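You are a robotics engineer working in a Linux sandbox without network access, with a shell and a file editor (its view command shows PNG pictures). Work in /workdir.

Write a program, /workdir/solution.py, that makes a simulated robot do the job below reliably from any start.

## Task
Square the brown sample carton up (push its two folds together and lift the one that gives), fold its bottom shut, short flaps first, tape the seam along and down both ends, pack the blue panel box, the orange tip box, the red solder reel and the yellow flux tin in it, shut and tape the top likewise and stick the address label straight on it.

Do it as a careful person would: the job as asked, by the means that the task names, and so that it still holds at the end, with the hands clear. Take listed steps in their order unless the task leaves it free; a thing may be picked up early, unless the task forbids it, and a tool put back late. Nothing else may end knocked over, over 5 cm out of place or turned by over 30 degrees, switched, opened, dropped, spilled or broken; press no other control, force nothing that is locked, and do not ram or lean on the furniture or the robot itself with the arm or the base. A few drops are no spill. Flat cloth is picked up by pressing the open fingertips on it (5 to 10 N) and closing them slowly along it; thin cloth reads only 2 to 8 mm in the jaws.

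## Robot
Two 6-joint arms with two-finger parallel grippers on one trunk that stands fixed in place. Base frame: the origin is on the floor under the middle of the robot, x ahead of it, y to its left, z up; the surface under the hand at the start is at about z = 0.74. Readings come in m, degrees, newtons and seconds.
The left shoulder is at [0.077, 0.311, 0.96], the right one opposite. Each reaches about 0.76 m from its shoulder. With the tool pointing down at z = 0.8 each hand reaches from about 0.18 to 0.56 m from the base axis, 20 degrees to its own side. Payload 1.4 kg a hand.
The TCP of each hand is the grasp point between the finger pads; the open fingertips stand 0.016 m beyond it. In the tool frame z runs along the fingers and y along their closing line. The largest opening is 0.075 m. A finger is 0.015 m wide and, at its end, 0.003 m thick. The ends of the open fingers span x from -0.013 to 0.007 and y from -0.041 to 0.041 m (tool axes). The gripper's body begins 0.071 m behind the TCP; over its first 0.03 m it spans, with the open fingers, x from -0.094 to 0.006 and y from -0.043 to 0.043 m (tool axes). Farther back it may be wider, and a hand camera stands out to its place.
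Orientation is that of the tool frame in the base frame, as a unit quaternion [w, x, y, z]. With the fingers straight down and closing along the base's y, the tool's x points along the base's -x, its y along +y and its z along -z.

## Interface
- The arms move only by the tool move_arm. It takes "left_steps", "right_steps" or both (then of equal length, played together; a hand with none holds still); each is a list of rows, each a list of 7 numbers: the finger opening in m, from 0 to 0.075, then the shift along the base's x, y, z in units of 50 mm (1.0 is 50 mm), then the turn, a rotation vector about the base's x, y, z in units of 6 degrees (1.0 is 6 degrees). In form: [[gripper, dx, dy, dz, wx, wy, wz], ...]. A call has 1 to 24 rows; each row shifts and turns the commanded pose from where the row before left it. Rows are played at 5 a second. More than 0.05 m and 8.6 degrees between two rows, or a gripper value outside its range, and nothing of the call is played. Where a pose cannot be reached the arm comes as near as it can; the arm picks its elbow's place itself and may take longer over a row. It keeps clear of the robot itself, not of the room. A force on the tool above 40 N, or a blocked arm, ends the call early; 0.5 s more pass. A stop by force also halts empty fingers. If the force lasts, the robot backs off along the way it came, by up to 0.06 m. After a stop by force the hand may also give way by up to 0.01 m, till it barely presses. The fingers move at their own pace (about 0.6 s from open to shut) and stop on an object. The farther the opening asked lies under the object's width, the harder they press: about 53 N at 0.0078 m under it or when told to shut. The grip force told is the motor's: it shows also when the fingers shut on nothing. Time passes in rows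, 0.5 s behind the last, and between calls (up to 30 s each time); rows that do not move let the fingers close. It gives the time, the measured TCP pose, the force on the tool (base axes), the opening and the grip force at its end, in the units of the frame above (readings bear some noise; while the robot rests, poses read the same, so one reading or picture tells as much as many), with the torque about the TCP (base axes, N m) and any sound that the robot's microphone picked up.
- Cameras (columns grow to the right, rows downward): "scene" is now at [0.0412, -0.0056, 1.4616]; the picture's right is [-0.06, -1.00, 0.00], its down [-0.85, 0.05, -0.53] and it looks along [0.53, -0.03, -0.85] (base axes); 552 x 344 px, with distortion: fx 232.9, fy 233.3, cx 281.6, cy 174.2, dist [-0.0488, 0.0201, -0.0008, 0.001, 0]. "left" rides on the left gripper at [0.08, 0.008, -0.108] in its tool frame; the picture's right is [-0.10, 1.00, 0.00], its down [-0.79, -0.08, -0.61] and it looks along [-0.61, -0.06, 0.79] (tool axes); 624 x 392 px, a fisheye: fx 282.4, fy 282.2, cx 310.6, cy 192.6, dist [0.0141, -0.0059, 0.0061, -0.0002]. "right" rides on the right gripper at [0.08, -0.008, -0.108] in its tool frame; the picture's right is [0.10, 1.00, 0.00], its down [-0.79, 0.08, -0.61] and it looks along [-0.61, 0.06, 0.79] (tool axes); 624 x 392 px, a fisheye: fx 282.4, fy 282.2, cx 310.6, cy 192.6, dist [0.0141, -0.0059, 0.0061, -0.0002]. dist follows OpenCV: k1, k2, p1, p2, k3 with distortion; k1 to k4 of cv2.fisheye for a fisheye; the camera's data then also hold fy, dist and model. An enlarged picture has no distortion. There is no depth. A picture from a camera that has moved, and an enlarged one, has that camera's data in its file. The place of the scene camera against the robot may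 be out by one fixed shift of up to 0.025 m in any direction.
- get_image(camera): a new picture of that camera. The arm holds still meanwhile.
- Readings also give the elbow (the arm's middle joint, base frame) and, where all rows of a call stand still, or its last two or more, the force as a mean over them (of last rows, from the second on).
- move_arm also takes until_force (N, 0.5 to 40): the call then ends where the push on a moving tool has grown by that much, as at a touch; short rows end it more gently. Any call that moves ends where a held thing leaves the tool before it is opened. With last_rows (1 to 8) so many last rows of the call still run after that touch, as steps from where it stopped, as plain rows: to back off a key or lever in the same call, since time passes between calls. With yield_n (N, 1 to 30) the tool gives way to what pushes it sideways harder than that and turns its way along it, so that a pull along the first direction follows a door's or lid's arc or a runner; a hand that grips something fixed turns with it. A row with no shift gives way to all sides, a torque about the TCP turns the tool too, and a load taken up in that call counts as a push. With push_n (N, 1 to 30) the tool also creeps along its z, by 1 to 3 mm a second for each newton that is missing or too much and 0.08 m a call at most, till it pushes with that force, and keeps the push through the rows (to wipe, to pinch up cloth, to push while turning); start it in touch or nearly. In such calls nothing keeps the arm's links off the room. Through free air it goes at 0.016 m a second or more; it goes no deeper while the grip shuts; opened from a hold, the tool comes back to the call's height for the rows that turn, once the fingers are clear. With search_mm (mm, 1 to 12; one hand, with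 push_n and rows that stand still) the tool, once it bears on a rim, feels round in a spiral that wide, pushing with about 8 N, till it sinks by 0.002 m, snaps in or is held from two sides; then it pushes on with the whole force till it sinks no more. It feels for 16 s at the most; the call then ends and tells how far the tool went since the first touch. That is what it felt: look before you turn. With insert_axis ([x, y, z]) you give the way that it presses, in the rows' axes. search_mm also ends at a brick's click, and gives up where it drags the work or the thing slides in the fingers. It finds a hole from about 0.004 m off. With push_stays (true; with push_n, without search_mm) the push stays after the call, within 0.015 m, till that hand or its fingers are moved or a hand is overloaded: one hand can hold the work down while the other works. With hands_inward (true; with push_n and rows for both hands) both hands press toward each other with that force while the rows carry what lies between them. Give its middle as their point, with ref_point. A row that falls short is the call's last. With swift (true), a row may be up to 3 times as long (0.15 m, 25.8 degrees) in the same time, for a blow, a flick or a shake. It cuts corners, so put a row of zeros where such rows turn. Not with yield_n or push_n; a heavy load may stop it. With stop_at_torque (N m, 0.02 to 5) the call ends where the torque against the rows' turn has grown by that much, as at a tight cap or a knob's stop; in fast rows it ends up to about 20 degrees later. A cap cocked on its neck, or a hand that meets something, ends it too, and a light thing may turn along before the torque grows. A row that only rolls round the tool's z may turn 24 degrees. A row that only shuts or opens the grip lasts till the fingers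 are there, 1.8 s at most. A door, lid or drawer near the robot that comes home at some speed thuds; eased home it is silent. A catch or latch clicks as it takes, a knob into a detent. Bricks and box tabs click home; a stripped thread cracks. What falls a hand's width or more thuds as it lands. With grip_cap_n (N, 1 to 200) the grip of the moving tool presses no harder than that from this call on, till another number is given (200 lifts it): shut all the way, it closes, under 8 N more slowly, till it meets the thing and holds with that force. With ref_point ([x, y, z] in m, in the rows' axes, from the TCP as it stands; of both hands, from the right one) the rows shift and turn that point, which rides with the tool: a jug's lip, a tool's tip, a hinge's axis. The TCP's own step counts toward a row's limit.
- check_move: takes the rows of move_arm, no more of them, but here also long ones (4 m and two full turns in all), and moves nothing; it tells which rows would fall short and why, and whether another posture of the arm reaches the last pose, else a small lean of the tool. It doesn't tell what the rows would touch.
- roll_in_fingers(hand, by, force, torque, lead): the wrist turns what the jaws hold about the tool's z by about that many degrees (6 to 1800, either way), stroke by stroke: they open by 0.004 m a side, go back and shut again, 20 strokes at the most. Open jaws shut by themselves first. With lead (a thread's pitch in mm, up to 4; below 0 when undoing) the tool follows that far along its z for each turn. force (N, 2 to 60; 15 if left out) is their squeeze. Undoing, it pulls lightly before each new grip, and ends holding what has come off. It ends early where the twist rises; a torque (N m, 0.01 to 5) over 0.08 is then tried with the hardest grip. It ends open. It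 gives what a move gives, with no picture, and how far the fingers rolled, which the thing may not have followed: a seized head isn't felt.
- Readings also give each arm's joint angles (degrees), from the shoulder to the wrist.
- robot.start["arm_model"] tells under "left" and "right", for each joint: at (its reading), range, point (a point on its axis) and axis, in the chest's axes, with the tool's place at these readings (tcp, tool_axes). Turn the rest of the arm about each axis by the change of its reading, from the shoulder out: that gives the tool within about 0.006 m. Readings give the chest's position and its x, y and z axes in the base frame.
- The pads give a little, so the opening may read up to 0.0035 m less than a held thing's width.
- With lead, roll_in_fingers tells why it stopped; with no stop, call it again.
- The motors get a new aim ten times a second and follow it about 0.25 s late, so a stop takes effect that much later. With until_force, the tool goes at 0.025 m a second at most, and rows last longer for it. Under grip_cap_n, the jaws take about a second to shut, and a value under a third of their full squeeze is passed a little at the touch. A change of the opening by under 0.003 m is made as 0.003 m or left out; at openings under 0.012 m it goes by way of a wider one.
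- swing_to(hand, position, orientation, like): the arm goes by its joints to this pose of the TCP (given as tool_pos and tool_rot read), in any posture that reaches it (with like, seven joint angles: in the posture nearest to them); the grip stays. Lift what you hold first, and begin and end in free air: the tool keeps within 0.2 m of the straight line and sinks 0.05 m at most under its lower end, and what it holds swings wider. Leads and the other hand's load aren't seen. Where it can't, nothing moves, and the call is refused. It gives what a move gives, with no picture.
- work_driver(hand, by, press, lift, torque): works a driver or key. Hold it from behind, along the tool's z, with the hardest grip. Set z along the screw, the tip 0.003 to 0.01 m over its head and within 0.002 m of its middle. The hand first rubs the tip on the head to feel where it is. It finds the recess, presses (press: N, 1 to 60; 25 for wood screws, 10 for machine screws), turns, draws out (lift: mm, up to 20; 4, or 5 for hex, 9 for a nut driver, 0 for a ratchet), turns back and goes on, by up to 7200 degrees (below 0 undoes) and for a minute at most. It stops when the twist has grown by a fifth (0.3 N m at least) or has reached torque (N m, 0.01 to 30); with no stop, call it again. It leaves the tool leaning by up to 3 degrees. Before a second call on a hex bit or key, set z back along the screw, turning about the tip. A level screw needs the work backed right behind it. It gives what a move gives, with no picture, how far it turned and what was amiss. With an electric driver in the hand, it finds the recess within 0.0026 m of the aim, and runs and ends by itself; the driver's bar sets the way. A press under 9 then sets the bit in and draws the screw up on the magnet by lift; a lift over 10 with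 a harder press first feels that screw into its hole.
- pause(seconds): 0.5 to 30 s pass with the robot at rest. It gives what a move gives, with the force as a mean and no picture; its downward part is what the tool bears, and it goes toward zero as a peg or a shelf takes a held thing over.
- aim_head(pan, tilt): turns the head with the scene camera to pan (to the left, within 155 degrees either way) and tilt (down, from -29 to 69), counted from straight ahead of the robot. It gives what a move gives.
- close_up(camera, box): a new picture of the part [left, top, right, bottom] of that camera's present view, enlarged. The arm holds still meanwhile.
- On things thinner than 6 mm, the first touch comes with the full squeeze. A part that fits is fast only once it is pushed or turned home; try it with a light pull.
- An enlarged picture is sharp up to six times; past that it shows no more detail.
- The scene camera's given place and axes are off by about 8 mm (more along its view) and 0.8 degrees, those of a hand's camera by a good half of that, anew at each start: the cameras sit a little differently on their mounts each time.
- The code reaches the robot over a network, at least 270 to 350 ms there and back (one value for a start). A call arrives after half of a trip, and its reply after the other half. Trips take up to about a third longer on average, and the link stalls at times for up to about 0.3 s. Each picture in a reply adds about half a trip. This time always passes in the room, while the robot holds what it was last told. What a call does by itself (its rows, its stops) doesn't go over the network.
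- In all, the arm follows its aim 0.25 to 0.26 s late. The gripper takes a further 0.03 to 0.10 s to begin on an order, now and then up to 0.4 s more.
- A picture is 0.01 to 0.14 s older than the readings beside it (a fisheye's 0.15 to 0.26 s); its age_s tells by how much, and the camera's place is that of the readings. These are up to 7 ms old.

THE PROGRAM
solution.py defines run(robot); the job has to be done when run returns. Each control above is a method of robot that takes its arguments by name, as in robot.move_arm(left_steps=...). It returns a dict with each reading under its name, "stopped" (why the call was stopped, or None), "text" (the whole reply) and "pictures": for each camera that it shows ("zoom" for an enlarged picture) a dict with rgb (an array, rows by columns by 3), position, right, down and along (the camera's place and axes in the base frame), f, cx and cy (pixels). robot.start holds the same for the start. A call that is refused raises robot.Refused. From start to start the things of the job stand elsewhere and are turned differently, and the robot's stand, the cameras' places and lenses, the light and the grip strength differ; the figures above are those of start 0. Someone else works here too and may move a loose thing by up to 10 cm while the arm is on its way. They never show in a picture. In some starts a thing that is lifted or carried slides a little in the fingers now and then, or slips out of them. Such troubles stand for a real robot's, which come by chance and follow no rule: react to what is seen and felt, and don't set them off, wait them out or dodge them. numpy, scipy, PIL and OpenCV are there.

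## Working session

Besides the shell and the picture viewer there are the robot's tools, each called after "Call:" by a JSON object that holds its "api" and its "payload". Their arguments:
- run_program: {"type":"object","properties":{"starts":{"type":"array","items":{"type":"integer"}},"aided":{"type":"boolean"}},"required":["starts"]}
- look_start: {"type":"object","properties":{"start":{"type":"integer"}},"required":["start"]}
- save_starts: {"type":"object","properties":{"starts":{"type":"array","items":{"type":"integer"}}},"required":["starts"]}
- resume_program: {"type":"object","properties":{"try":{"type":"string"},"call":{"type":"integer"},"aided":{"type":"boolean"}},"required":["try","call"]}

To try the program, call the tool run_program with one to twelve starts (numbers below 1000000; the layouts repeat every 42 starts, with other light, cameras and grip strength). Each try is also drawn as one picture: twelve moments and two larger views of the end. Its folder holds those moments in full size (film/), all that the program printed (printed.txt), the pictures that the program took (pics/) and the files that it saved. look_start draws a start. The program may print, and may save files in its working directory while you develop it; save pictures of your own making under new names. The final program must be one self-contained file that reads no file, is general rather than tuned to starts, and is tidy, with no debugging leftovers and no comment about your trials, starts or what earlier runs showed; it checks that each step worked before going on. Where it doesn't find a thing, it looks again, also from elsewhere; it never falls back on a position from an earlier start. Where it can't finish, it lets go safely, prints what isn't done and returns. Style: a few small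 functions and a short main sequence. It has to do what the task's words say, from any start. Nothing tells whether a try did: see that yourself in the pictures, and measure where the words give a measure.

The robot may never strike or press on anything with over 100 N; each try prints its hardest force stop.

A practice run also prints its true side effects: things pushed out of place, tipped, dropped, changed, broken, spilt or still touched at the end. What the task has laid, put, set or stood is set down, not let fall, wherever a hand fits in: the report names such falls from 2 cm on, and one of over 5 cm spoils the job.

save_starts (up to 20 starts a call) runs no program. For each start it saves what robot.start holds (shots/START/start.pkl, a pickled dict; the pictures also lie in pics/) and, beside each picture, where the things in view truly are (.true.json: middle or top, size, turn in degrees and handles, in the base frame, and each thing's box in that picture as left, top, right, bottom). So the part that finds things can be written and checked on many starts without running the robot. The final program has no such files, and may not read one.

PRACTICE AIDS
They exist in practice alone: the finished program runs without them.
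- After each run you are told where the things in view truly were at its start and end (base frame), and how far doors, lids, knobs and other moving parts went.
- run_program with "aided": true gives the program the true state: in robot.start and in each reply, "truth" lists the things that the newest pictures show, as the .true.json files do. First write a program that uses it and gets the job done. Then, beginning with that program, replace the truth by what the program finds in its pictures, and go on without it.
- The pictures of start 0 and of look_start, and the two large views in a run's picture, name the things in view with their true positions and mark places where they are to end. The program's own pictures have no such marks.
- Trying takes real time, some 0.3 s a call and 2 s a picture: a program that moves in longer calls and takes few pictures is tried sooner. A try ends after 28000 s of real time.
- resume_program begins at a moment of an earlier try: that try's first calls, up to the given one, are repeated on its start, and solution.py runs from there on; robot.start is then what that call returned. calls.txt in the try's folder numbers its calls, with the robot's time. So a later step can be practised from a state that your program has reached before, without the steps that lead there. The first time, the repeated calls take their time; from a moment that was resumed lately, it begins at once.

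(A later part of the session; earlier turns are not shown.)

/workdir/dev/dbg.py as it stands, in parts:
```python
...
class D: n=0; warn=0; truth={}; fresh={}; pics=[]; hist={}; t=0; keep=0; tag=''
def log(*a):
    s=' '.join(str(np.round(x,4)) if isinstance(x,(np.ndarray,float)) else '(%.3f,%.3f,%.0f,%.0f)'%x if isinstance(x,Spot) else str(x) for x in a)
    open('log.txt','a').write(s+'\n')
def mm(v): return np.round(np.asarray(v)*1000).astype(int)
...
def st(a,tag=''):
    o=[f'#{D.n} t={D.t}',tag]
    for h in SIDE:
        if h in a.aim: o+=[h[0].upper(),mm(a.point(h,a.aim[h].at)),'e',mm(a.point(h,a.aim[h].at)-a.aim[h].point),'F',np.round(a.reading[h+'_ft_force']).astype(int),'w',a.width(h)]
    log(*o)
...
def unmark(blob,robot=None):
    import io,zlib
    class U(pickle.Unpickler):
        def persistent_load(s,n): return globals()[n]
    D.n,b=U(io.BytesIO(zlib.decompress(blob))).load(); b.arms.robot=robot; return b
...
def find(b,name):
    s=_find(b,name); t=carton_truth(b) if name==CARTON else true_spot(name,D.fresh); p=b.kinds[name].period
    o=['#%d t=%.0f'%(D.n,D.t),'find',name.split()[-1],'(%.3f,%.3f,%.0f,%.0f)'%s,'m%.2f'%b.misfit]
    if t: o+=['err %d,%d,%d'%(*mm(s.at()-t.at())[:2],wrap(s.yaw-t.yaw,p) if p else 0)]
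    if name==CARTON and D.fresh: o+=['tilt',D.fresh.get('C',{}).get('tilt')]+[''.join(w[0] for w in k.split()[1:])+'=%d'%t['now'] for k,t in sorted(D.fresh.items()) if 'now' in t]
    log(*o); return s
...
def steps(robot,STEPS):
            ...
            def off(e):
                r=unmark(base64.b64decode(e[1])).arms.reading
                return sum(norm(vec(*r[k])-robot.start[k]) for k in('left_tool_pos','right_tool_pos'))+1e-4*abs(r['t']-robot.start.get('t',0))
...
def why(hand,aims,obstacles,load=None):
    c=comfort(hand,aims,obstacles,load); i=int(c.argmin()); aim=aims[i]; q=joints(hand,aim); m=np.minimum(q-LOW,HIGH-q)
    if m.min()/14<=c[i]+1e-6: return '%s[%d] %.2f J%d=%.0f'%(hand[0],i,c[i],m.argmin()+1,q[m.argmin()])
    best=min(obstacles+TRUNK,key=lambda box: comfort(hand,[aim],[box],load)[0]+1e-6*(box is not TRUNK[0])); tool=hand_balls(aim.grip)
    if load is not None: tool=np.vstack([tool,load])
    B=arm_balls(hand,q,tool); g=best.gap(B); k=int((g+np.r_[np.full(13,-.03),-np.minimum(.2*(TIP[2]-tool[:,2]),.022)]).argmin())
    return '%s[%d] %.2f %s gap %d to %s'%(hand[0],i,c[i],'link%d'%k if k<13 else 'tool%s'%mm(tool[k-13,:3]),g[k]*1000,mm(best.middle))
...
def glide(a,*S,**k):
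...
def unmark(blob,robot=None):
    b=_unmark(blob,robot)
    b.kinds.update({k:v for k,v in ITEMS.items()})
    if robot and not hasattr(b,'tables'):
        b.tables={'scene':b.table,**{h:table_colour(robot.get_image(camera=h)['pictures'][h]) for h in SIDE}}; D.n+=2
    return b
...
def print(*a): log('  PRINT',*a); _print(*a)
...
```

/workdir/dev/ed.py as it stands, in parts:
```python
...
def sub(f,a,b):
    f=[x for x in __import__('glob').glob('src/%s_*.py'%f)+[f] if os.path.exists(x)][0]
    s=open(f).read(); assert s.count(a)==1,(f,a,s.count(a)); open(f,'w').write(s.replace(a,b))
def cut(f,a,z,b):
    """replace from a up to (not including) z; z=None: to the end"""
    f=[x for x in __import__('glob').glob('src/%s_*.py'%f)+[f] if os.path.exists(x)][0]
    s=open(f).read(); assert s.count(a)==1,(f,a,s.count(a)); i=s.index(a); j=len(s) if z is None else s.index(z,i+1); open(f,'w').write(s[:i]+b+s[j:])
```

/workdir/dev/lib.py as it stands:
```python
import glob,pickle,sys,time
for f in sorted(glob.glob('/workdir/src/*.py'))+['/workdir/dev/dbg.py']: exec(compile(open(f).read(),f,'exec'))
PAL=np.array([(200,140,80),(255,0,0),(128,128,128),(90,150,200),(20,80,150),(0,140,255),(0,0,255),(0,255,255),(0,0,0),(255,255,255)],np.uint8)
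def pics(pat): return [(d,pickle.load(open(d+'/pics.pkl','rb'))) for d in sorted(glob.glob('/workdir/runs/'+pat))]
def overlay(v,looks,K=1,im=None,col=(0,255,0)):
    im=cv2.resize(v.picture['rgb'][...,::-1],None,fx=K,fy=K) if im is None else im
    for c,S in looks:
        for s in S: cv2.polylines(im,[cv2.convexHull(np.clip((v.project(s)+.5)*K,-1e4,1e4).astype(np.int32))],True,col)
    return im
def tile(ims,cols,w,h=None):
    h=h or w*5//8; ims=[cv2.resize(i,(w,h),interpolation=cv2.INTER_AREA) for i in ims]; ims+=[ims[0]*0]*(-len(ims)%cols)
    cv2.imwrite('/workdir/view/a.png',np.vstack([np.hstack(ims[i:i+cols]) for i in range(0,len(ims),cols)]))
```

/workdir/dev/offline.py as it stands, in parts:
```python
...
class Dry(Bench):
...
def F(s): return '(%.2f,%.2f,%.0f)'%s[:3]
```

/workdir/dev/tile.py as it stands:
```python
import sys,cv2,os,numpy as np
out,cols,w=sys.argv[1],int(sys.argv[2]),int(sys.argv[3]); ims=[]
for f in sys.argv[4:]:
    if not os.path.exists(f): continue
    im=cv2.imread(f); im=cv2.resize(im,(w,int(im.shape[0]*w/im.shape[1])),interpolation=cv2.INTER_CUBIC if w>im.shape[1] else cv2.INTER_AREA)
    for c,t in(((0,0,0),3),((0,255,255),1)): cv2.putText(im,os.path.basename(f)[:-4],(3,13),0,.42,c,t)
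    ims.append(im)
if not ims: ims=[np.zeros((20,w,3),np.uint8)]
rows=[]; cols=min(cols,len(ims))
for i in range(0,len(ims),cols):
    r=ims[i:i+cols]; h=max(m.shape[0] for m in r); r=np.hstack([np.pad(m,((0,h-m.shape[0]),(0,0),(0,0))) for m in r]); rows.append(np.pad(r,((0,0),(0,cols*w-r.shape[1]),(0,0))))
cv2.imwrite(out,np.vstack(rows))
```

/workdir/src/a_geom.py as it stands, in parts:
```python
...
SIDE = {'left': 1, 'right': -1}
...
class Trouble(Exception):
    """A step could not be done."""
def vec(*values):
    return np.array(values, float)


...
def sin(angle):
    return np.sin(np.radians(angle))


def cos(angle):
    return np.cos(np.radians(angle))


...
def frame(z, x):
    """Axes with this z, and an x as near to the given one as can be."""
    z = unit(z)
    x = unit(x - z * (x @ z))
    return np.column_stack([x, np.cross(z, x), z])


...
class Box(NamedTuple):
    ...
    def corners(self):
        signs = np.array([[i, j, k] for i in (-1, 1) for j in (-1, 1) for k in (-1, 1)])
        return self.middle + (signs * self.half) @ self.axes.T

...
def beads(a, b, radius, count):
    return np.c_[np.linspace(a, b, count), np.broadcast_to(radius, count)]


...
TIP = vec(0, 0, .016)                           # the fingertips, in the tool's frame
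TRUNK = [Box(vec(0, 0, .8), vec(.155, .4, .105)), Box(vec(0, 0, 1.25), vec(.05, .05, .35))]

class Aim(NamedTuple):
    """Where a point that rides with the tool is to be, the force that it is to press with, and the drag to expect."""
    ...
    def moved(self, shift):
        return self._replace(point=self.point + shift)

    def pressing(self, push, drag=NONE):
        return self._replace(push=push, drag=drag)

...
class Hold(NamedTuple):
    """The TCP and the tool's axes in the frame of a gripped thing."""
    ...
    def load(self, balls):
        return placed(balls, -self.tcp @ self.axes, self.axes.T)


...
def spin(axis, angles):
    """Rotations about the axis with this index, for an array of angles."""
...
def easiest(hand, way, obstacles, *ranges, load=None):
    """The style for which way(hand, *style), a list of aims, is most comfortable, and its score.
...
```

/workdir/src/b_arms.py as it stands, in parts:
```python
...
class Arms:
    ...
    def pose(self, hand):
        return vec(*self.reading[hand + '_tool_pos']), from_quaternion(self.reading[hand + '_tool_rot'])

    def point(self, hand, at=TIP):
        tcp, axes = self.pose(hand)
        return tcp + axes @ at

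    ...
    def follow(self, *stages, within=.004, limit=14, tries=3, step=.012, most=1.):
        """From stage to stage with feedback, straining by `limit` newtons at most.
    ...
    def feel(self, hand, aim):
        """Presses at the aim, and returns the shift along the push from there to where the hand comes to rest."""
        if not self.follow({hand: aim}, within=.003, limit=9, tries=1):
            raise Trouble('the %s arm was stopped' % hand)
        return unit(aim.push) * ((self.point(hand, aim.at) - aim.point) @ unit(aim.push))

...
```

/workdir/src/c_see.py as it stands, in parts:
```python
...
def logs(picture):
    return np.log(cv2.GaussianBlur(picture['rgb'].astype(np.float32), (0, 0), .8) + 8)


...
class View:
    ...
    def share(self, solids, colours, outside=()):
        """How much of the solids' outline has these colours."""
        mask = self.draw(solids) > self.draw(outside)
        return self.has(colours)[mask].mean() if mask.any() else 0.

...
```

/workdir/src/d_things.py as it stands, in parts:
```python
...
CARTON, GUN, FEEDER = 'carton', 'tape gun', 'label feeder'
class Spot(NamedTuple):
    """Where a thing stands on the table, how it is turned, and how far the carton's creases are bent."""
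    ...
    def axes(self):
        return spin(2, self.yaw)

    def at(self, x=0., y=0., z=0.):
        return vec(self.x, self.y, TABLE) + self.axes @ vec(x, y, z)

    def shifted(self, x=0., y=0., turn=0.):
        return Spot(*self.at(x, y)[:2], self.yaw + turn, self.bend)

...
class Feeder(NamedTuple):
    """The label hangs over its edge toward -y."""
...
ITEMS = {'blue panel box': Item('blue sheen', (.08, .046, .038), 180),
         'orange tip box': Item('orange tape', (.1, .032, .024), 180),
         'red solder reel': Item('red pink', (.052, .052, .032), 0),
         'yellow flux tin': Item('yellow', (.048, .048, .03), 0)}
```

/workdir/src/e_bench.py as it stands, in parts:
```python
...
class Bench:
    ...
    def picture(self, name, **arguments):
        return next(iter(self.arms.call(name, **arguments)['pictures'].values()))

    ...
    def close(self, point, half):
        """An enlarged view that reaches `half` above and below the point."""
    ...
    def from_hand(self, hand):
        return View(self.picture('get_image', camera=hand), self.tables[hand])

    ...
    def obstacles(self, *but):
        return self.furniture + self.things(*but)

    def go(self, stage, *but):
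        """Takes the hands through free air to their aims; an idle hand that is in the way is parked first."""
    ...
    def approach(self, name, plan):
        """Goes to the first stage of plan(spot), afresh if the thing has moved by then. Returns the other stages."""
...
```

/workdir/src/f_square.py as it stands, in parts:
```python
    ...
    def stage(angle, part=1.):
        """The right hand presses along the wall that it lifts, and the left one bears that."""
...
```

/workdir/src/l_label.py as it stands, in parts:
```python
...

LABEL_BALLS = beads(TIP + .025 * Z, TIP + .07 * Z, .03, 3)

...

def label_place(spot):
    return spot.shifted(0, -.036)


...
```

```bash
cd /workdir; cat > /tmp/l1.py <<'E'
exec(open('/workdir/dev/offline.py').read())
def pin(h,side,g,x,z,grip,b):
    a,w,_=h.axes.T; n=sin(b)*a+cos(b)*Z; u=-cos(b)*a+sin(b)*Z
    zz=-cos(g)*u+sin(g)*w
    return Aim(h.at(x,0,z),frame(zz,side*w),grip)
TRUNK[0]=Box(vec(0,0,.8),vec(.135,.4,.095))
for n in (8,12,15):
  for out in (0,.02):
    B=Dry(n); f=B.spots[FEEDER]; f=f._replace(x=f.x+out); H=f.shifted(0,-.048,90); obs=B.furniture
    print(n,F(f))
    for hand in SIDE:
        o=[]
        for b in (60,70,78):
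            def way(hand,side,g):
                c=vec(-.035-.012+.0375*sin(b), .075+.004-.0375*cos(b))
                return [pin(H,side,g,c[0],c[1]+.04,.075,b),pin(H,side,g,*c,.075,b),pin(H,side,g,-.018*cos(b),.075+.018*sin(b),0,b),pin(H,side,g,-.02,.075+.11,0,b)]
            s,sc=easiest(hand,way,obs,(-1,1),(0,15,-15,30,-30,42,-42,55,-55))
            o.append('%d:%+d,%3d %5.2f %s'%(b,*s,sc,why(hand,way(hand,*s),obs)[:44]))
        print('   ',' | '.join(o))
E
python3 /tmp/l1.py; cat src/g_carry.py | sed -n 1,70p
```

```text
8 (0.27,0.35,-88)
    60:+1, 55 -0.23 l[1] 0.01 link11 gap -3 to [  0   0 800] | 70:+1, 55  0.05 l[0] 0.29 link11 gap 12 to [  0   0 800] | 78:+1, 55  0.30 l[0] 0.54 tool[ -5 -50 -60] gap 6 to [  0   
    60:-1,  0 -1.81 r[0] -1.81 tool[-80  50 -60] gap -38 to [  0 | 70:-1, 42 -0.85 r[1] -0.70 tool[-80  50 -60] gap -15 to [  0 | 78:-1, 55 -0.14 r[1] 0.07 tool[-67  49 -48] gap -2 to [  0  
8 (0.29,0.35,-88)
    60:-1,-42  0.31 l[0] 0.49 tool[ -5  50 -60] gap 5 to [  0    | 70:+1, 55  0.76 l[1] 1.00 link11 gap 29 to [  0   0 800] | 78:-1,  0  1.00 l[0] 1.00 tool[ -5  50 -60] gap 22 to [  0  
    60:-1,  0 -1.00 r[0] -1.00 tool[-76  25 -88] gap -21 to [  0 | 70:-1, 55 -0.20 r[1] 0.01 tool[-80  50 -60] gap -3 to [  0   | 78:-1, 55  0.69 r[3] 0.90 tool[  91    0 -122] gap 76 to [  
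12 (0.27,0.25,-80)
    60:+1, 42  0.03 l[1] 0.21 link11 gap 3 to [  0   0 800] | 70:+1, 42  0.27 l[3] 0.45 J4=82 | 78:+1, 30  0.66 l[3] 0.78 J4=77
    60:-1,-15 -1.57 r[0] -1.51 tool[-76  25 -88] gap -32 to [  0 | 70:-1, 42 -0.76 r[1] -0.61 tool[-80  50 -60] gap -15 to [  0 | 78:-1, 55  0.17 r[1] 0.38 tool[-80  50 -60] gap 3 to [  0   
12 (0.29,0.25,-80)
    60:+1, 42  0.40 l[3] 0.58 J4=80 | 70:+1, 15  0.94 l[0] 1.00 tool[ -5 -50 -60] gap 17 to [  0   | 78:+1,  0  0.97 l[0] 1.00 tool[ -5 -50 -60] gap 27 to [  0  
    60:-1, 55 -0.65 r[1] -0.44 tool[-80  50 -60] gap -12 to [  0 | 70:-1, 55  0.18 r[1] 0.39 tool[-80  50 -60] gap 3 to [  0    | 78:-1, 42  0.85 r[0] 1.00 tool[ -5  50 -60] gap 33 to [  0  
15 (0.26,0.36,-92)
    60:-1,-42 -0.19 l[0] -0.01 tool[ -4  49 -48] gap -4 to [  0  | 70:-1,-42  0.03 l[0] 0.21 tool[ -4  49 -48] gap 0 to [  0    | 78:-1,-42  0.31 l[3] 0.49 J4=81
    60:-1, 42 -1.94 r[1] -1.79 tool[-80  50 -60] gap -37 to [  0 | 70:-1, 42 -1.11 r[1] -0.96 tool[-67  49 -48] gap -20 to [  0 | 78:-1, 42 -0.40 r[1] -0.25 tool[ -5  50 -60] gap -6 to [  0 
15 (0.28,0.36,-92)
    60:-1,-42  0.57 l[3] 0.75 J4=78 | 70:-1,-30  0.51 l[0] 0.63 tool[ -5  50 -60] gap 8 to [  0    | 78:-1,-30  0.84 l[3] 0.96 J4=75
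    60:-1,  0 -1.18 r[0] -1.18 tool[-12  25 -88] gap -25 to [  0 | 70:-1, 42 -0.43 r[1] -0.28 tool[-80  50 -60] gap -9 to [  0  | 78:-1, 55  0.42 r[1] 0.63 tool[-80  50 -60] gap 8 to [  0   


# ---------------------------------------------------------------- moving the squared carton

LYING = Item('card tape', (LENGTH, .175, WIDTH), 180)   # on its side, with the bottom shut


def work_spot(bench, yaw):
    """A place that suits both arms, and where the carton has room to turn."""
    def score(spot):
        return min(bench.room(spot.at(z=.02)[None], CARTON), .19) - .25 * norm(spot.at() - vec(.39, -.02, TABLE))
    return max((Spot(x, y, yaw) for x in np.arange(max(.3, bench.near + .105), .52, .01)
                for y in np.arange(-.12, .12, .01)), key=score)


def pinched(bench, path, half, force):
    """Stages that carry the carton between two fingertips.

    path lists their middle, the way from left to right, and how far the hands are swung about it.
    """
    def way(hand, lean, tilt, roll):
        def aim(middle, azimuth, swing=0., off=0.):
            inward, away = SIDE[hand] * heading(azimuth), heading(azimuth + 90)
            axes = rot(np.cross(away, Z), tilt + swing) @ leaning(heading(180 + SIDE[hand] * roll), 0, inward, lean)
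            return touching(middle - (half + off) * inward, axes, inward).pressing(force * inward * (off == 0))
        return [aim(*path[0], off=.04).moved(.03 * Z), aim(*path[0], off=.012), *(aim(*place) for place in path),
                aim(*path[-1], off=.012), aim(*path[-1], off=.04).moved(.03 * Z)]
    return together(way, bench.obstacles(CARTON), (30, 24), (0, 15, -15, 30, -30, 45, -45), (50, 42, 65))


def carry(bench, plan):
    arms = bench.arms
    near, *path, off, above = bench.approach(CARTON, lambda spot: plan(spot)[0])
    arms.follow(near)
    if arms.stroke(*path):
        arms.follow(path[-1], limit=5, tries=4)         # the soft arms trail behind a heavy carton
        arms.lead = {hand: np.zeros(6) for hand in SIDE}
        arms.stroke(off, above)


def tip_over(bench):
    """Lifts the carton by its end walls, swings its taped bottom away by a quarter turn, and sets it down."""
    def plan(spot):
        start, end = spot.at(0, -.045, .113), goal.at(0, .025, .123)
        path = [(start + part * (end - start) + rise * (TABLE + .182 - start[2]) * Z,
                 spot.yaw + part * (goal.yaw - spot.yaw), swing)
                for part, rise, swing in ((0, 0, 30), (0, .5, 18), (.2, 1, 0), (.6, 1, -15), (1, .9, -30), (1, .4, -30), (1, 0, -30))]
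        return pinched(bench, path, LENGTH / 2, 11)

    standing, goal = bench.kinds[CARTON], work_spot(bench, -90)
    for _ in range(3):
        bring(bench, -90, .03)
        carry(bench, plan)
        bench.kinds[CARTON], bench.spots[CARTON] = LYING, goal
        spot = bench.find(CARTON)
        if bench.detail.share([spot.box((-.1, .1), (.01, .075), (WIDTH, WIDTH)).corners()], 'card tape') < .95:
            return                                      # the printed wall is uppermost
        bench.kinds[CARTON], bench.spots[CARTON] = standing, spot._replace(bend=90)
    raise Trouble('the carton does not tip over')


def stand_up(bench, kind=Sleeve(), bend=90):
    """Scoops up the near upper flap, carries the carton by it, and tips it over its far lower edge at the work spot."""
    def plan(spot):
        def way(hand, first, skew, last, offset):
            def aim(pitch, slope, width=0., part=0., lift=0.):
                bent = (slope - pitch) * (width == 0) + 4 * part * (width > 0)
                body = spot.toward(goal, part).axes @ spin(0, -pitch)
                foot = (1 - part) * spot.at(0, (kind.rim + FLAP) / 2, lift) + part * goal.at(0, -WIDTH / 2, lift)
                axes = body @ spin(0, pitch - slope) @ spin(2, -SIDE[hand] * skew) @ frame(Y, -SIDE[hand] * X)
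```

```bash
cd /workdir; cp src/l_label.py dev/old_l_label.py; python3 - <<'E'
exec(open('/workdir/dev/ed.py').read())
cut('l','LABEL_BALLS =','def label_place','''LABEL_BALLS = beads((.025, 0, 0), (.07, 0, 0), .03, 3)
LABEL_END, LABEL_BEND = -.083, .035             # its free end on the feeder, and how far from there it bends


def label_hold(side, swing):
    """Fingers on both faces of the label's free end, swung to one side; the label runs along x from their tips."""
    axes = spin(2, swing) @ frame(X, side * Y)
    return Hold(-axes @ TIP, axes)


def pinching(hold, label, slope, x, z, grip=0.):
    """The lower fingertip at this place over the label's middle line, with the free end bent up by the slope."""
    return hold.aim(label.at(x, 0, z), label.axes @ spin(1, slope), -grip / 2 * Z, grip)


def at_label(bench, feeder):
    """The left hand's stages that scoop the label's free end up and peel it off, and its hold."""
    def way(hand, slope, side, swing):
        deep = .075 * cos(slope) - .003 - .007 * abs(sin(swing))
        start = -.014 + deep * cos(slope) / sin(slope)
        bend = LABEL_BEND - .018 * cos(slope)
        return [pinching(label_hold(side, swing), feeder.shifted(0, LABEL_END, 90), slope, x, Feeder.size[2] + z, grip)
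                for x, z, grip in ((start - .01, .05, .075), (-.016, .006, .075), (start, -deep, .075),
                                   (start + .018, -.5 * deep, .055), (bend - .006, .002, .03), (bend - .003, .012, .012),
                                   (bend, .018 * sin(slope), 0), (bend, .04, 0), (bend + .02, .12, 0))]

    style, score = easiest('left', way, bench.obstacles(FEEDER), (55, 55, 62, 62, 70, 70, 70, 76), (-1, 1), (0, -14, 14, -28, 28, -40, 40))
    log('style',style,score)
    return [{'left': aim} for aim in way('left', *style)], label_hold(*style[1:])


def peel_label(bench):
    """Feels for the feeder's top with the upper finger, then pinches the label's free end and peels it off."""
    arms = bench.arms
    near, down, *rest = (stage['left'] for stage in bench.approach(FEEDER, lambda spot: at_label(bench, spot)[0]))
    arms.follow({'left': near}, {'left': down}, within=.002)
    error = arms.feel('left', down.moved(-.003 * Z).pressing(-4 * Z))
    log('error',mm(error))
    arms.follow({'left': down.moved(error)}, within=.002, tries=4)
    for aim in rest:
        arms.glide({'left': aim.moved(error)}, step=.005)
        if D.keep2: cv2.imwrite('h%d.png'%D.n,bench.from_hand('left').picture['rgb'][...,::-1]); t=D.fresh.get('address label',{}); log('   label',t.get('centre'),t.get('yaw'),t.get('tilt'),t.get('foot_top_z')); st(arms)
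    return at_label(bench, bench.spots[FEEDER])[1]


def holds_label(bench, hold):
    """Shows the left fingers to the scene camera, which looks for white beyond them."""
    shown = Spot(.46, -.06, -48)
    bench.go({'left': pinching(hold, shown, 17, 0, .22)})
    label = Box(bench.arms.point('left'), vec(.018, .025, .002), bench.arms.pose('left')[1] @ hold.axes.T)
    label = label._replace(middle=label.middle + .045 * label.axes[:, 0])
    return bench.close(label.middle, .1).share([label.corners()], 'white') > .4


def take_label(bench):
    for _ in range(4):
        hold = peel_label(bench)
        bench.arms.load['left'] = hold.load(LABEL_BALLS)
        if holds_label(bench, hold):
            bench.kinds[FEEDER] = Feeder(loaded=False)
            return hold
        del bench.arms.load['left']
        bench.find(FEEDER)
    raise Trouble('the label does not come off its feeder')


''')
sub('a',"TRUNK = [Box(vec(0, 0, .8), vec(.155, .4, .105))","TRUNK = [Box(vec(0, 0, .8), vec(.155, .4, .105))")
E
cat dev/ed.py; cat > dev/y1.py <<'E'
D.keep2=1
def t(b):
    TRUNK[0]=Box(vec(0,0,.8),vec(.137,.4,.095))
    for n in ITEMS: b.spots.pop(n)
    h=peel_label(b); b.arms.load['left']=h.load(LABEL_BALLS); log('holds',holds_label(b,h)); cv2.imwrite('shown.png',b.detail.picture['rgb'][...,::-1])
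    t=D.fresh.get('address label',{}); log('   label',t.get('centre'),t.get('yaw'),t.get('tilt'),t.get('foot_top_z')); st(b.arms)
def run(robot):
    steps(robot,[('t',t)])
E
dev/mk dev/dbg.py dev/y1.py
```

```text
import os; os.chdir('/workdir')
def sub(f,a,b):
    f=[x for x in __import__('glob').glob('src/%s_*.py'%f)+[f] if os.path.exists(x)][0]
    s=open(f).read(); assert s.count(a)==1,(f,a,s.count(a)); open(f,'w').write(s.replace(a,b))
def cut(f,a,z,b):
    """replace from a up to (not including) z; z=None: to the end"""
    f=[x for x in __import__('glob').glob('src/%s_*.py'%f)+[f] if os.path.exists(x)][0]
    s=open(f).read(); assert s.count(a)==1,(f,a,s.count(a)); i=s.index(a); j=len(s) if z is None else s.index(z,i+1); open(f,'w').write(s[:i]+b+s[j:])
UNDEFINED sloping in laying
UNDEFINED slide_feeder in stick_label
20:44:49
```

Call:
{"api": "run_program", "payload": {"starts": [0,16,12,15], "aided": true}}

```text
start 0: the program ran to its end; ended at 79 s after 52 calls; force stops 0; side effects: so label is still touched; picture: runs/112_start0/film.png
truly, at the start (base frame, m): brown sample carton middle [0.383, 0.045, 0.742], turned -84.0 degrees; blue panel box middle [0.605, 0.133, 0.759], turned -42.0 degrees; brown sample carton inside top [0.341, 0.041, 0.818], turned -84.0 degrees; orange tip box middle [0.675, -0.425, 0.752], turned 100.0 degrees; red solder reel middle [0.546, 0.259, 0.756], turned 84.0 degrees; yellow flux tin middle [0.498, -0.507, 0.755], turned 174.0 degrees; address label middle [0.324, 0.3, 0.815], turned -103.0 degrees; label feeder middle [0.356, 0.293, 0.777], turned -103.0 degrees; red tape gun middle [0.419, -0.306, 0.769], turned 10.0 degrees; brown sample carton right bottom flap middle [0.32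, -0.148, 0.744], turned to -0.0 degrees (shut 90.0, open 0.0); brown sample carton back bottom flap middle [0.313, -0.113, 0.751], turned to 0.0 degrees (shut 90.0, open 0.0); brown sample carton right wall middle [0.402, -0.139, 0.744], turned to 2.0 degrees (shut 90.0, open 0.0)
truly, at the end (base frame, m): brown sample carton middle [0.383, 0.045, 0.742], turned -84.0 degrees; blue panel box middle [0.605, 0.133, 0.759], turned -42.0 degrees; brown sample carton inside top [0.341, 0.041, 0.818], turned -84.0 degrees; orange tip box middle [0.675, -0.425, 0.752], turned 100.0 degrees; red solder reel middle [0.546, 0.259, 0.756], turned 84.0 degrees; yellow flux tin middle [0.498, -0.507, 0.755], turned 174.0 degrees; address label middle [0.478, -0.067, 0.941], turned -137.0 degrees; brown sample carton back top flap middle [0.484, -0.095, 0.751], turned to 0.0 degrees (shut 90.0, open 0.0); brown sample carton back wall middle [0.399, -0.104, 0.751], turned to 178.0 degrees (shut 90.0, open 0.0); brown sample carton front top flap middle [0.469, 0.054, 0.742], turned to 0.0 degrees (shut 90.0, open 0.0); brown sample carton right wall middle [0.402, -0.139, 0.744], turned to 2.0 degrees (shut 90.0, open 0.0); brown sample carton left top flap middle [0.461, 0.088, 0.748], turned to 0.0 degrees (shut 90.0, open 0.0); brown sample carton left wall middle [0.379, 0.08, 0.748], turned to 2.0 degrees (shut 90.0, open 0.0); brown sample carton back bottom flap middle [0.313, -0.113, 0.751], turned to 0.0 degrees (shut 90.0, open 0.0); brown sample carton right bottom flap middle [0.32, -0.148, 0.744], turned to -0.0 degrees (shut 90.0, open 0.0); brown sample carton front bottom flap middle [0.297, 0.036, 0.742], turned to 0.0 degrees (shut 90.0, open 0.0)
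truly, parts that move: brown sample carton right bottom flap turns from 90 (shut) to 0 (open) degrees: -0 at the start, -0 to -0 on the way, -0 at the end; brown sample carton back bottom flap turns from 90 (shut) to 0 (open) degrees: 0 at the start, 0 to 0 on the way, 0 at the end; brown sample carton right wall turns from 90 (shut) to 0 (open) degrees: 2 at the start, 2 to 2 on the way, 2 at the end; brown sample carton left bottom flap turns from 90 (shut) to 0 (open) degrees: 0 at the start, 0 to 0 on the way, 0 at the end; brown sample carton left wall turns from 90 (shut) to 0 (open) degrees: 2 at the start, 2 to 2 on the way, 2 at the end; brown sample carton back wall turns from 90 (shut) to 0 (open) degrees: 178 at the start, 178 to 178 on the way, 178 at the end; brown sample carton back top flap turns from 90 (shut) to 0 (open) degrees: 0 at the start, 0 to 0 on the way, 0 at the end; brown sample carton front top flap turns from 90 (shut) to 0 (open) degrees: 0 at the start, 0 to 0 on the way, 0 at the end

start 16: the program ran to its end; ended at 82 s after 54 calls; force stops 0; side effects: so label is still touched; picture: runs/112_start16/film.png
truly, at the start (base frame, m): blue panel box middle [0.52, 0.406, 0.759], turned 112.0 degrees; brown sample carton inside top [0.368, 0.097, 0.818], turned -96.0 degrees; orange tip box middle [0.492, -0.497, 0.752], turned -71.0 degrees; red solder reel middle [0.402, 0.45, 0.756], turned 134.0 degrees; yellow flux tin middle [0.322, -0.463, 0.755], turned -26.0 degrees; address label middle [0.281, 0.327, 0.815], turned -92.0 degrees; brown sample carton left bottom flap middle [0.331, 0.136, 0.748], turned to 0.0 degrees (shut 90.0, open 0.0); red tape gun middle [0.369, -0.256, 0.769], turned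 10.0 degrees; brown sample carton front bottom flap middle [0.324, 0.102, 0.742], turned to 0.0 degrees (shut 90.0, open 0.0); label feeder middle [0.314, 0.326, 0.777], turned -92.0 degrees; brown sample carton left wall middle [0.413, 0.127, 0.748], turned to 2.0 degrees (shut 90.0, open 0.0); brown sample carton back bottom flap middle [0.307, -0.047, 0.751], turned to 0.0 degrees (shut 90.0, open 0.0); brown sample carton left top flap middle [0.495, 0.118, 0.748], turned to 0.0 degrees (shut 90.0, open 0.0); brown sample carton front top flap middle [0.495, 0.083, 0.742], turned to 0.0 degrees (shut 90.0, open 0.0); brown sample carton back wall middle [0.393, -0.057, 0.751], turned to 178.0 degrees (shut 90.0, open 0.0); brown sample carton right bottom flap middle [0.307, -0.083, 0.744], turned to -0.0 degrees (shut 90.0, open 0.0)
truly, at the end (base frame, m): brown sample carton middle [0.409, 0.092, 0.742], turned -96.0 degrees; blue panel box middle [0.52, 0.406, 0.759], turned 112.0 degrees; brown sample carton inside top [0.368, 0.097, 0.818], turned -96.0 degrees; orange tip box middle [0.492, -0.497, 0.752], turned -71.0 degrees; red solder reel middle [0.402, 0.45, 0.756], turned 134.0 degrees; yellow flux tin middle [0.322, -0.463, 0.755], turned -26.0 degrees; address label middle [0.472, -0.08, 0.949], turned -136.0 degrees; brown sample carton back top flap middle [0.479, -0.066, 0.751], turned to 0.0 degrees (shut 90.0, open 0.0); brown sample carton back wall middle [0.393, -0.057, 0.751], turned to 178.0 degrees (shut 90.0, open 0.0); brown sample carton right wall middle [0.389, -0.092, 0.744], turned to 2.0 degrees (shut 90.0, open 0.0); brown sample carton back bottom flap middle [0.307, -0.047, 0.751], turned to 0.0 degrees (shut 90.0, open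 0.0); brown sample carton front top flap middle [0.495, 0.083, 0.742], turned to 0.0 degrees (shut 90.0, open 0.0); brown sample carton right bottom flap middle [0.307, -0.083, 0.744], turned to -0.0 degrees (shut 90.0, open 0.0); brown sample carton left top flap middle [0.495, 0.118, 0.748], turned to 0.0 degrees (shut 90.0, open 0.0); brown sample carton left wall middle [0.413, 0.127, 0.748], turned to 2.0 degrees (shut 90.0, open 0.0); leaflet middle [0.693, -0.121, 0.873], turned -104.0 degrees
truly, parts that move: brown sample carton left bottom flap turns from 90 (shut) to 0 (open) degrees: 0 at the start, 0 to 0 on the way, 0 at the end; brown sample carton front bottom flap turns from 90 (shut) to 0 (open) degrees: 0 at the start, 0 to 0 on the way, 0 at the end; brown sample carton left wall turns from 90 (shut) to 0 (open) degrees: 2 at the start, 2 to 2 on the way, 2 at the end; brown sample carton back bottom flap turns from 90 (shut) to 0 (open) degrees: 0 at the start, 0 to 0 on the way, 0 at the end; brown sample carton left top flap turns from 90 (shut) to 0 (open) degrees: 0 at the start, 0 to 0 on the way, 0 at the end; brown sample carton front top flap turns from 90 (shut) to 0 (open) degrees: 0 at the start, 0 to 0 on the way, 0 at the end; brown sample carton back wall turns from 90 (shut) to 0 (open) degrees: 178 at the start, 178 to 178 on the way, 178 at the end; brown sample carton right bottom flap turns from 90 (shut) to 0 (open) degrees: -0 at the start, -0 to -0 on the way, -0 at the end

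start 12: the program ran to its end; ended at 70 s after 46 calls; force stops 0; side effects: none; picture: runs/112_start12/film.png
truly, at the start (base frame, m): brown sample carton middle [0.431, 0.034, 0.742], turned -100.0 degrees; blue panel box middle [0.435, 0.209, 0.759], turned 14.0 degrees; brown sample carton inside top [0.389, 0.041, 0.818], turned -100.0 degrees; orange tip box middle [0.538, -0.502, 0.752], turned -149.0 degrees; red solder reel middle [0.443, 0.361, 0.756], turned 28.0 degrees; yellow flux tin middle [0.625, -0.233, 0.755], turned -123.0 degrees; address label middle [0.238, 0.247, 0.815], turned -80.0 degrees; red tape gun middle [0.369, -0.306, 0.769], turned 10.0 degrees; label feeder middle [0.271, 0.253, 0.777], turned -80.0 degrees; brown sample carton right bottom flap middle [0.318, -0.134, 0.744], turned to -0.0 degrees (shut 90.0, open 0.0); brown sample carton right wall middle [0.4, -0.148, 0.744], turned to 2.0 degrees (shut 90.0, open 0.0); brown sample carton back bottom flap middle [0.32, -0.099, 0.751], turned to 0.0 degrees (shut 90.0, open 0.0); brown sample carton back wall middle [0.405, -0.114, 0.751], turned to 178.0 degrees (shut 90.0, open 0.0); brown sample carton back top flap middle [0.491, -0.128, 0.751], turned to 0.0 degrees (shut 90.0, open 0.0)
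truly, at the end (base frame, m): brown sample carton middle [0.431, 0.034, 0.742], turned -100.0 degrees; blue panel box middle [0.435, 0.209, 0.759], turned 14.0 degrees; brown sample carton inside top [0.389, 0.041, 0.818], turned -100.0 degrees; orange tip box middle [0.538, -0.502, 0.752], turned -149.0 degrees; red solder reel middle [0.443, 0.361, 0.756], turned 28.0 degrees; yellow flux tin middle [0.625, -0.233, 0.755], turned -123.0 degrees; address label middle [0.238, 0.247, 0.815], turned -80.0 degrees; label feeder middle [0.271, 0.253, 0.777], turned -80.0 degrees; brown sample carton left bottom flap middle [0.355, 0.083, 0.748], turned to 0.0 degrees (shut 90.0, open 0.0); brown sample carton front bottom flap middle [0.346, 0.049, 0.742], turned to 0.0 degrees (shut 90.0, open 0.0); red tape gun middle [0.369, -0.306, 0.769], turned 10.0 degrees; brown sample carton left wall middle [0.437, 0.069, 0.748], turned to 2.0 degrees (shut 90.0, open 0.0); brown sample carton right bottom flap middle [0.318, -0.134, 0.744], turned to -0.0 degrees (shut 90.0, open 0.0); brown sample carton back bottom flap middle [0.32, -0.099, 0.751], turned to 0.0 degrees (shut 90.0, open 0.0); brown sample carton left top flap middle [0.518, 0.055, 0.748], turned to 0.0 degrees (shut 90.0, open 0.0); brown sample carton right wall middle [0.4, -0.148, 0.744], turned to 2.0 degrees (shut 90.0, open 0.0)
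truly, parts that move: brown sample carton right bottom flap turns from 90 (shut) to 0 (open) degrees: -0 at the start, -0 to -0 on the way, -0 at the end; brown sample carton right wall turns from 90 (shut) to 0 (open) degrees: 2 at the start, 2 to 2 on the way, 2 at the end; brown sample carton back bottom flap turns from 90 (shut) to 0 (open) degrees: 0 at the start, 0 to 0 on the way, 0 at the end; brown sample carton back wall turns from 90 (shut) to 0 (open) degrees: 178 at the start, 178 to 178 on the way, 178 at the end; brown sample carton back top flap turns from 90 (shut) to 0 (open) degrees: 0 at the start, 0 to 0 on the way, 0 at the end; brown sample carton left bottom flap turns from 90 (shut) to 0 (open) degrees: 0 at the start, 0 to 0 on the way, 0 at the end; brown sample carton front top flap turns from 90 (shut) to 0 (open) degrees: 0 at the start, 0 to 0 on the way, 0 at the end; brown sample carton left top flap turns from 90 (shut) to 0 (open) degrees: 0 at the start, 0 to 0 on the way, 0 at the end

start 15: the program ran to its end; ended at 59 s after 36 calls; force stops 0; side effects: none; picture: runs/112_start15/film.png
truly, at the start (base frame, m): brown sample carton middle [0.372, 0.114, 0.742], turned -64.0 degrees; blue panel box middle [0.558, 0.073, 0.759], turned -60.0 degrees; brown sample carton inside top [0.334, 0.096, 0.818], turned -64.0 degrees; orange tip box middle [0.673, -0.413, 0.752], turned 159.0 degrees; red solder reel middle [0.448, 0.379, 0.756], turned -38.0 degrees; yellow flux tin middle [0.28, -0.434, 0.755], turned -175.0 degrees; address label middle [0.23, 0.358, 0.815], turned -92.0 degrees; brown sample carton left wall middle [0.357, 0.145, 0.748], turned to 2.0 degrees (shut 90.0, open 0.0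); brown sample carton left top flap middle [0.431, 0.181, 0.748], turned to 0.0 degrees (shut 90.0, open 0.0); label feeder middle [0.263, 0.357, 0.777], turned -92.0 degrees; brown sample carton left bottom flap middle [0.283, 0.11, 0.748], turned to 0.0 degrees (shut 90.0, open 0.0); brown sample carton front top flap middle [0.45, 0.151, 0.742], turned to 0.0 degrees (shut 90.0, open 0.0); brown sample carton front bottom flap middle [0.294, 0.076, 0.742], turned to 0.0 degrees (shut 90.0, open 0.0); red tape gun middle [0.369, -0.256, 0.769], turned 10.0 degrees; brown sample carton back wall middle [0.437, -0.022, 0.751], turned to 178.0 degrees (shut 90.0, open 0.0); brown sample carton back top flap middle [0.515, 0.016, 0.751], turned to 0.0 degrees (shut 90.0, open 0.0)
truly, at the end (base frame, m): brown sample carton middle [0.372, 0.114, 0.742], turned -64.0 degrees; blue panel box middle [0.558, 0.073, 0.759], turned -60.0 degrees; brown sample carton inside top [0.334, 0.096, 0.818], turned -64.0 degrees; orange tip box middle [0.673, -0.413, 0.752], turned 159.0 degrees; red solder reel middle [0.448, 0.379, 0.756], turned -38.0 degrees; yellow flux tin middle [0.28, -0.434, 0.755], turned -175.0 degrees; address label middle [0.23, 0.358, 0.815], turned -92.0 degrees; label feeder middle [0.263, 0.357, 0.777], turned -92.0 degrees; brown sample carton left bottom flap middle [0.283, 0.11, 0.748], turned to 0.0 degrees (shut 90.0, open 0.0); brown sample carton left wall middle [0.357, 0.145, 0.748], turned to 2.0 degrees (shut 90.0, open 0.0); red tape gun middle [0.369, -0.256, 0.769], turned 10.0 degrees; brown sample carton left top flap middle [0.431, 0.181, 0.748], turned to 0.0 degrees (shut 90.0, open 0.0); brown sample carton front bottom flap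 middle [0.294, 0.076, 0.742], turned to 0.0 degrees (shut 90.0, open 0.0); brown sample carton front top flap middle [0.45, 0.151, 0.742], turned to 0.0 degrees (shut 90.0, open 0.0); brown sample carton right bottom flap middle [0.377, -0.089, 0.744], turned to -0.0 degrees (shut 90.0, open 0.0); brown sample carton back bottom flap middle [0.359, -0.059, 0.751], turned to 0.0 degrees (shut 90.0, open 0.0)
truly, parts that move: brown sample carton left wall turns from 90 (shut) to 0 (open) degrees: 2 at the start, 2 to 2 on the way, 2 at the end; brown sample carton left top flap turns from 90 (shut) to 0 (open) degrees: 0 at the start, 0 to 0 on the way, 0 at the end; brown sample carton left bottom flap turns from 90 (shut) to 0 (open) degrees: 0 at the start, 0 to 0 on the way, 0 at the end; brown sample carton front top flap turns from 90 (shut) to 0 (open) degrees: 0 at the start, 0 to 0 on the way, 0 at the end; brown sample carton front bottom flap turns from 90 (shut) to 0 (open) degrees: 0 at the start, 0 to 0 on the way, 0 at the end; brown sample carton back wall turns from 90 (shut) to 0 (open) degrees: 178 at the start, 178 to 178 on the way, 178 at the end; brown sample carton back top flap turns from 90 (shut) to 0 (open) degrees: 0 at the start, 0 to 0 on the way, 0 at the end; brown sample carton right bottom flap turns from 90 (shut) to 0 (open) degrees: -0 at the start, -0 to -0 on the way, -0 at the end
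```

```bash
cd /workdir; dev/lg 112 survey 50 | sed -E 's/ R \[.*//'
```

```text
runs/112_start0
== survey call 32 t=44
style (55, -1, -14) 0.97
#34 t=52 find feeder (0.356,0.293,-103,0) m0.16 err 0,0,0
error [0 0 0]
 label [0.325, 0.3, 0.82] -103.0 0 [0.815, 0.826]
#40 t=60.0 L [299 305 793] e [-7 0 -3] F [-2 1 0] w 0.0551
 label [0.326, 0.3, 0.828] -103.0 16 [0.815, 0.841]
#42 t=62.7 L [297 309 817] e [2 2 0] F [1 1 -1] w 0.0303
 label [0.328, 0.299, 0.832] -103.0 22 [0.815, 0.848]
#44 t=64.5 L [298 307 827] e [1 0 0] F [0 0 0] w 0.0118
 label [0.33, 0.3, 0.834] -104.0 18 [0.815, 0.853]
#46 t=66.1 L [303 307 831] e [3 1 2] F [1 0 0] w 0.0004
 label [0.324, 0.301, 0.846] -104.0 38 [0.815, 0.877]
#48 t=68.7 L [301 307 855] e [1 1 0] F [0 -1 0] w 0.0004
 label [0.331, 0.302, 0.913] -103.0 60 [0.87, 0.956]
#50 t=73.6 L [321 302 935] e [1 1 0] F [0 1 0] w 0.0004
style (55, -1, -14) 0.97
holds False
 label [0.478, -0.067, 0.941] -137.0 29 [0.918, 0.963]
#52 t=78.2 L [461 -58 960] e [1 2 0] F [-4 3 0] w 0.0004
== t call 52 t=78
real 73 sim 78 calls 52
runs/112_start12
== survey call 32 t=44
style (70, 1, 40) 0.1116
 no match label feeder m0.57
 no match label feeder m777.00
 no match label feeder m157.00
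 no match label feeder m0.00
 no match label feeder m0.00
#43 t=62 find feeder (0.273,0.255,-80,0) m0.15 err 2,2,0
 ! 45 move_arm ["left hand out of reach: row 2 (row 2: the arm would meet the robot's body; short by 0.011 m and 0.0 degrees)"]
 ! 46 move_arm ["left hand out of reach: row 1 (row 1: the arm would meet the robot's body; short by 0.009 m and 1.0 degrees)"]
 h=peel_label(b); b.arms.load['left']=h.load(LABEL_BALLS); log('holds',holds_label(b,h)); cv2.imwrite('shown.png',b.detail.picture['rgb'][...,::-1])
 error = arms.feel('left', down.moved(-.003 * Z).pressing(-4 * Z))
<run_path>.Trouble: the left arm was stopped
real 58 sim 70 calls 46
runs/112_start15
== survey call 32 t=46
style (70, -1, -40) -0.4785
#34 t=56 find feeder (0.261,0.356,-92,0) m0.09 err -2,-1,0
 ! 35 move_arm ["left hand out of reach: row 1 (row 1: the arm would meet the robot's body; short by 0.01 m and 0.0 degrees)"]
 ! 36 move_arm ["left hand out of reach: row 1 (row 1: the arm would meet the robot's body; short by 0.01 m and 1.0 degrees)"]
 h=peel_label(b); b.arms.load['left']=h.load(LABEL_BALLS); log('holds',holds_label(b,h)); cv2.imwrite('shown.png',b.detail.picture['rgb'][...,::-1])
 error = arms.feel('left', down.moved(-.003 * Z).pressing(-4 * Z))
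<run_path>.Trouble: the left arm was stopped
real 46 sim 58 calls 36
runs/112_start16
== survey call 32 t=45
style (62, -1, -14) 0.91
#34 t=52 find feeder (0.313,0.330,-92,0) m0.09 err -1,4,0
error [0 0 -2]
 label [0.282, 0.327, 0.818] -92.0 0 [0.815, 0.821]
#42 t=62.0 L [249 332 799] e [-1 1 1] F [0 -1 -1] w 0.0549
 label [0.281, 0.328, 0.827] -90.0 13 [0.815, 0.839]
#44 t=64.1 L [250 332 815] e [0 1 -1] F [1 0 0] w 0.0299
 label [0.284, 0.328, 0.831] -90.0 18 [0.815, 0.847]
#46 t=65.8 L [255 333 825] e [2 1 0] F [1 0 0] w 0.0125
 label [0.284, 0.327, 0.833] -95.0 8 [0.815, 0.852]
#48 t=67.9 L [259 334 831] e [3 2 2] F [1 0 0] w 0.0003
 label [0.278, 0.326, 0.844] -95.0 31 [0.815, 0.873]
#50 t=70.2 L [257 331 853] e [0 -1 -1] F [2 0 -1] w 0.0003
 label [0.281, 0.329, 0.907] -95.0 64 [0.86, 0.954]
#52 t=75.0 L [276 330 934] e [0 -1 1] F [0 0 -1] w 0.0003
style (62, -1, -14) 0.91
holds True
 label [0.472, -0.08, 0.949] -136.0 26 [0.927, 0.972]
#54 t=81.3 L [460 -59 963] e [0 1 3] F [0 0 2] w 0.0003
== t call 54 t=81
real 76 sim 81 calls 54
```

```bash
cd /workdir; python3 dev/tile.py view/t.png 3 420 runs/112_start0/shown.png runs/112_start16/shown.png runs/112_start0/h51.png runs/112_start0/h49.png runs/112_start16/h53.png runs/112_start16/h51.png 2>&1 | tail -1; ls runs/112_start0/h* runs/112_start16/h*
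```

```text
runs/112_start0/h39.png
runs/112_start0/h41.png
runs/112_start0/h43.png
runs/112_start0/h45.png
runs/112_start0/h47.png
runs/112_start0/h49.png
runs/112_start16/h41.png
runs/112_start16/h43.png
runs/112_start16/h45.png
runs/112_start16/h47.png
runs/112_start16/h49.png
runs/112_start16/h51.png
```

```bash
cd /workdir; python3 dev/tile.py view/t.png 3 420 runs/112_start0/shown.png runs/112_start16/shown.png runs/112_start0/h39.png runs/112_start0/h49.png runs/112_start16/h47.png runs/112_start16/h51.png
```

```text
(no output)
```

View /workdir/view/t.png

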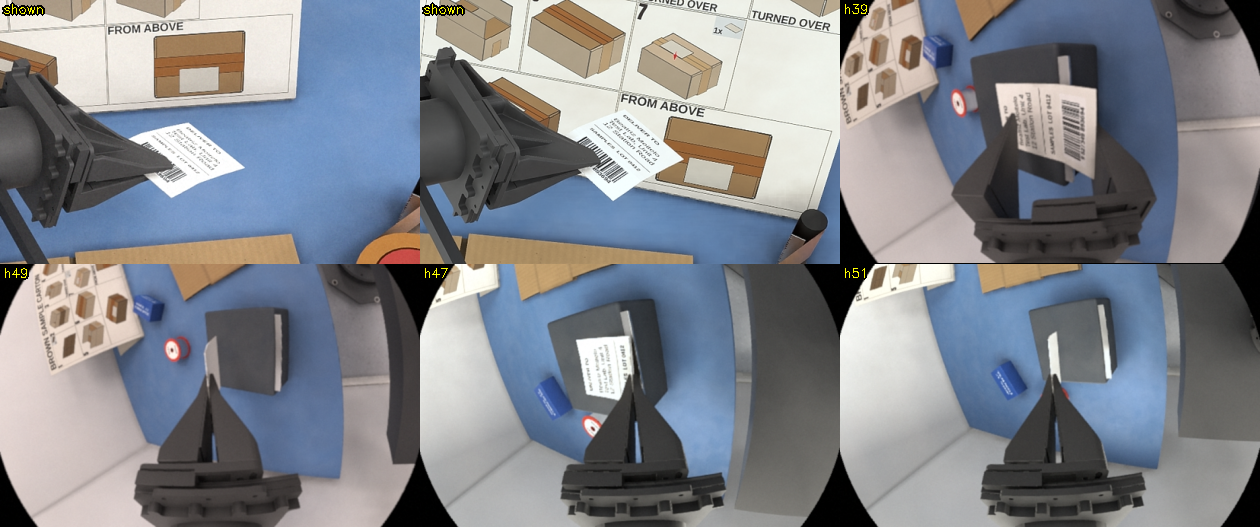

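```bash
cd /workdir; cat > /tmp/c.py <<'E'
exec(open('/workdir/dev/lib.py').read())
import pickle
for r,(u,v) in (('112_start0',(.47,.62)),('112_start16',(.5,.6))):
    b=unmark(pickle.load(open(f'/workdir/runs/{r}/state.pkl','rb'))['survey'][1])
    im=cv2.imread(f'/workdir/runs/{r}/shown.png')[...,::-1]; h,w=im.shape[:2]
    L=logs({'rgb':im})-b.tables['scene']; p=L[int(v*h)-25:int(v*h)+25,int(u*w)-25:int(u*w)+25].reshape(-1,3); q=im[int(v*h)-25:int(v*h)+25,int(u*w)-25:int(u*w)+25].reshape(-1,3)
    hue=p[:,(0,2)]-p[:,1:2]; print(r,np.exp(b.tables['scene'])-8,np.median(q,0),np.percentile(hue,(10,50,90),0),np.percentile(p[:,1],(10,50,90)))
E
python3 /tmp/c.py
```

```text
112_start0 [ 96.9084 124.8301 166.3543] [254. 255. 254.] [[ 0.2295 -0.2776]
 [ 0.235  -0.2728]
 [ 0.2372 -0.2693]] [0.4536 0.6617 0.6815]
112_start16 [ 97.4761 128.1866 168.0065] [242. 251. 251.] [[ 0.2192 -0.2589]
 [ 0.2253 -0.2559]
 [ 0.2325 -0.2466]] [0.2643 0.6134 0.647 ]
```

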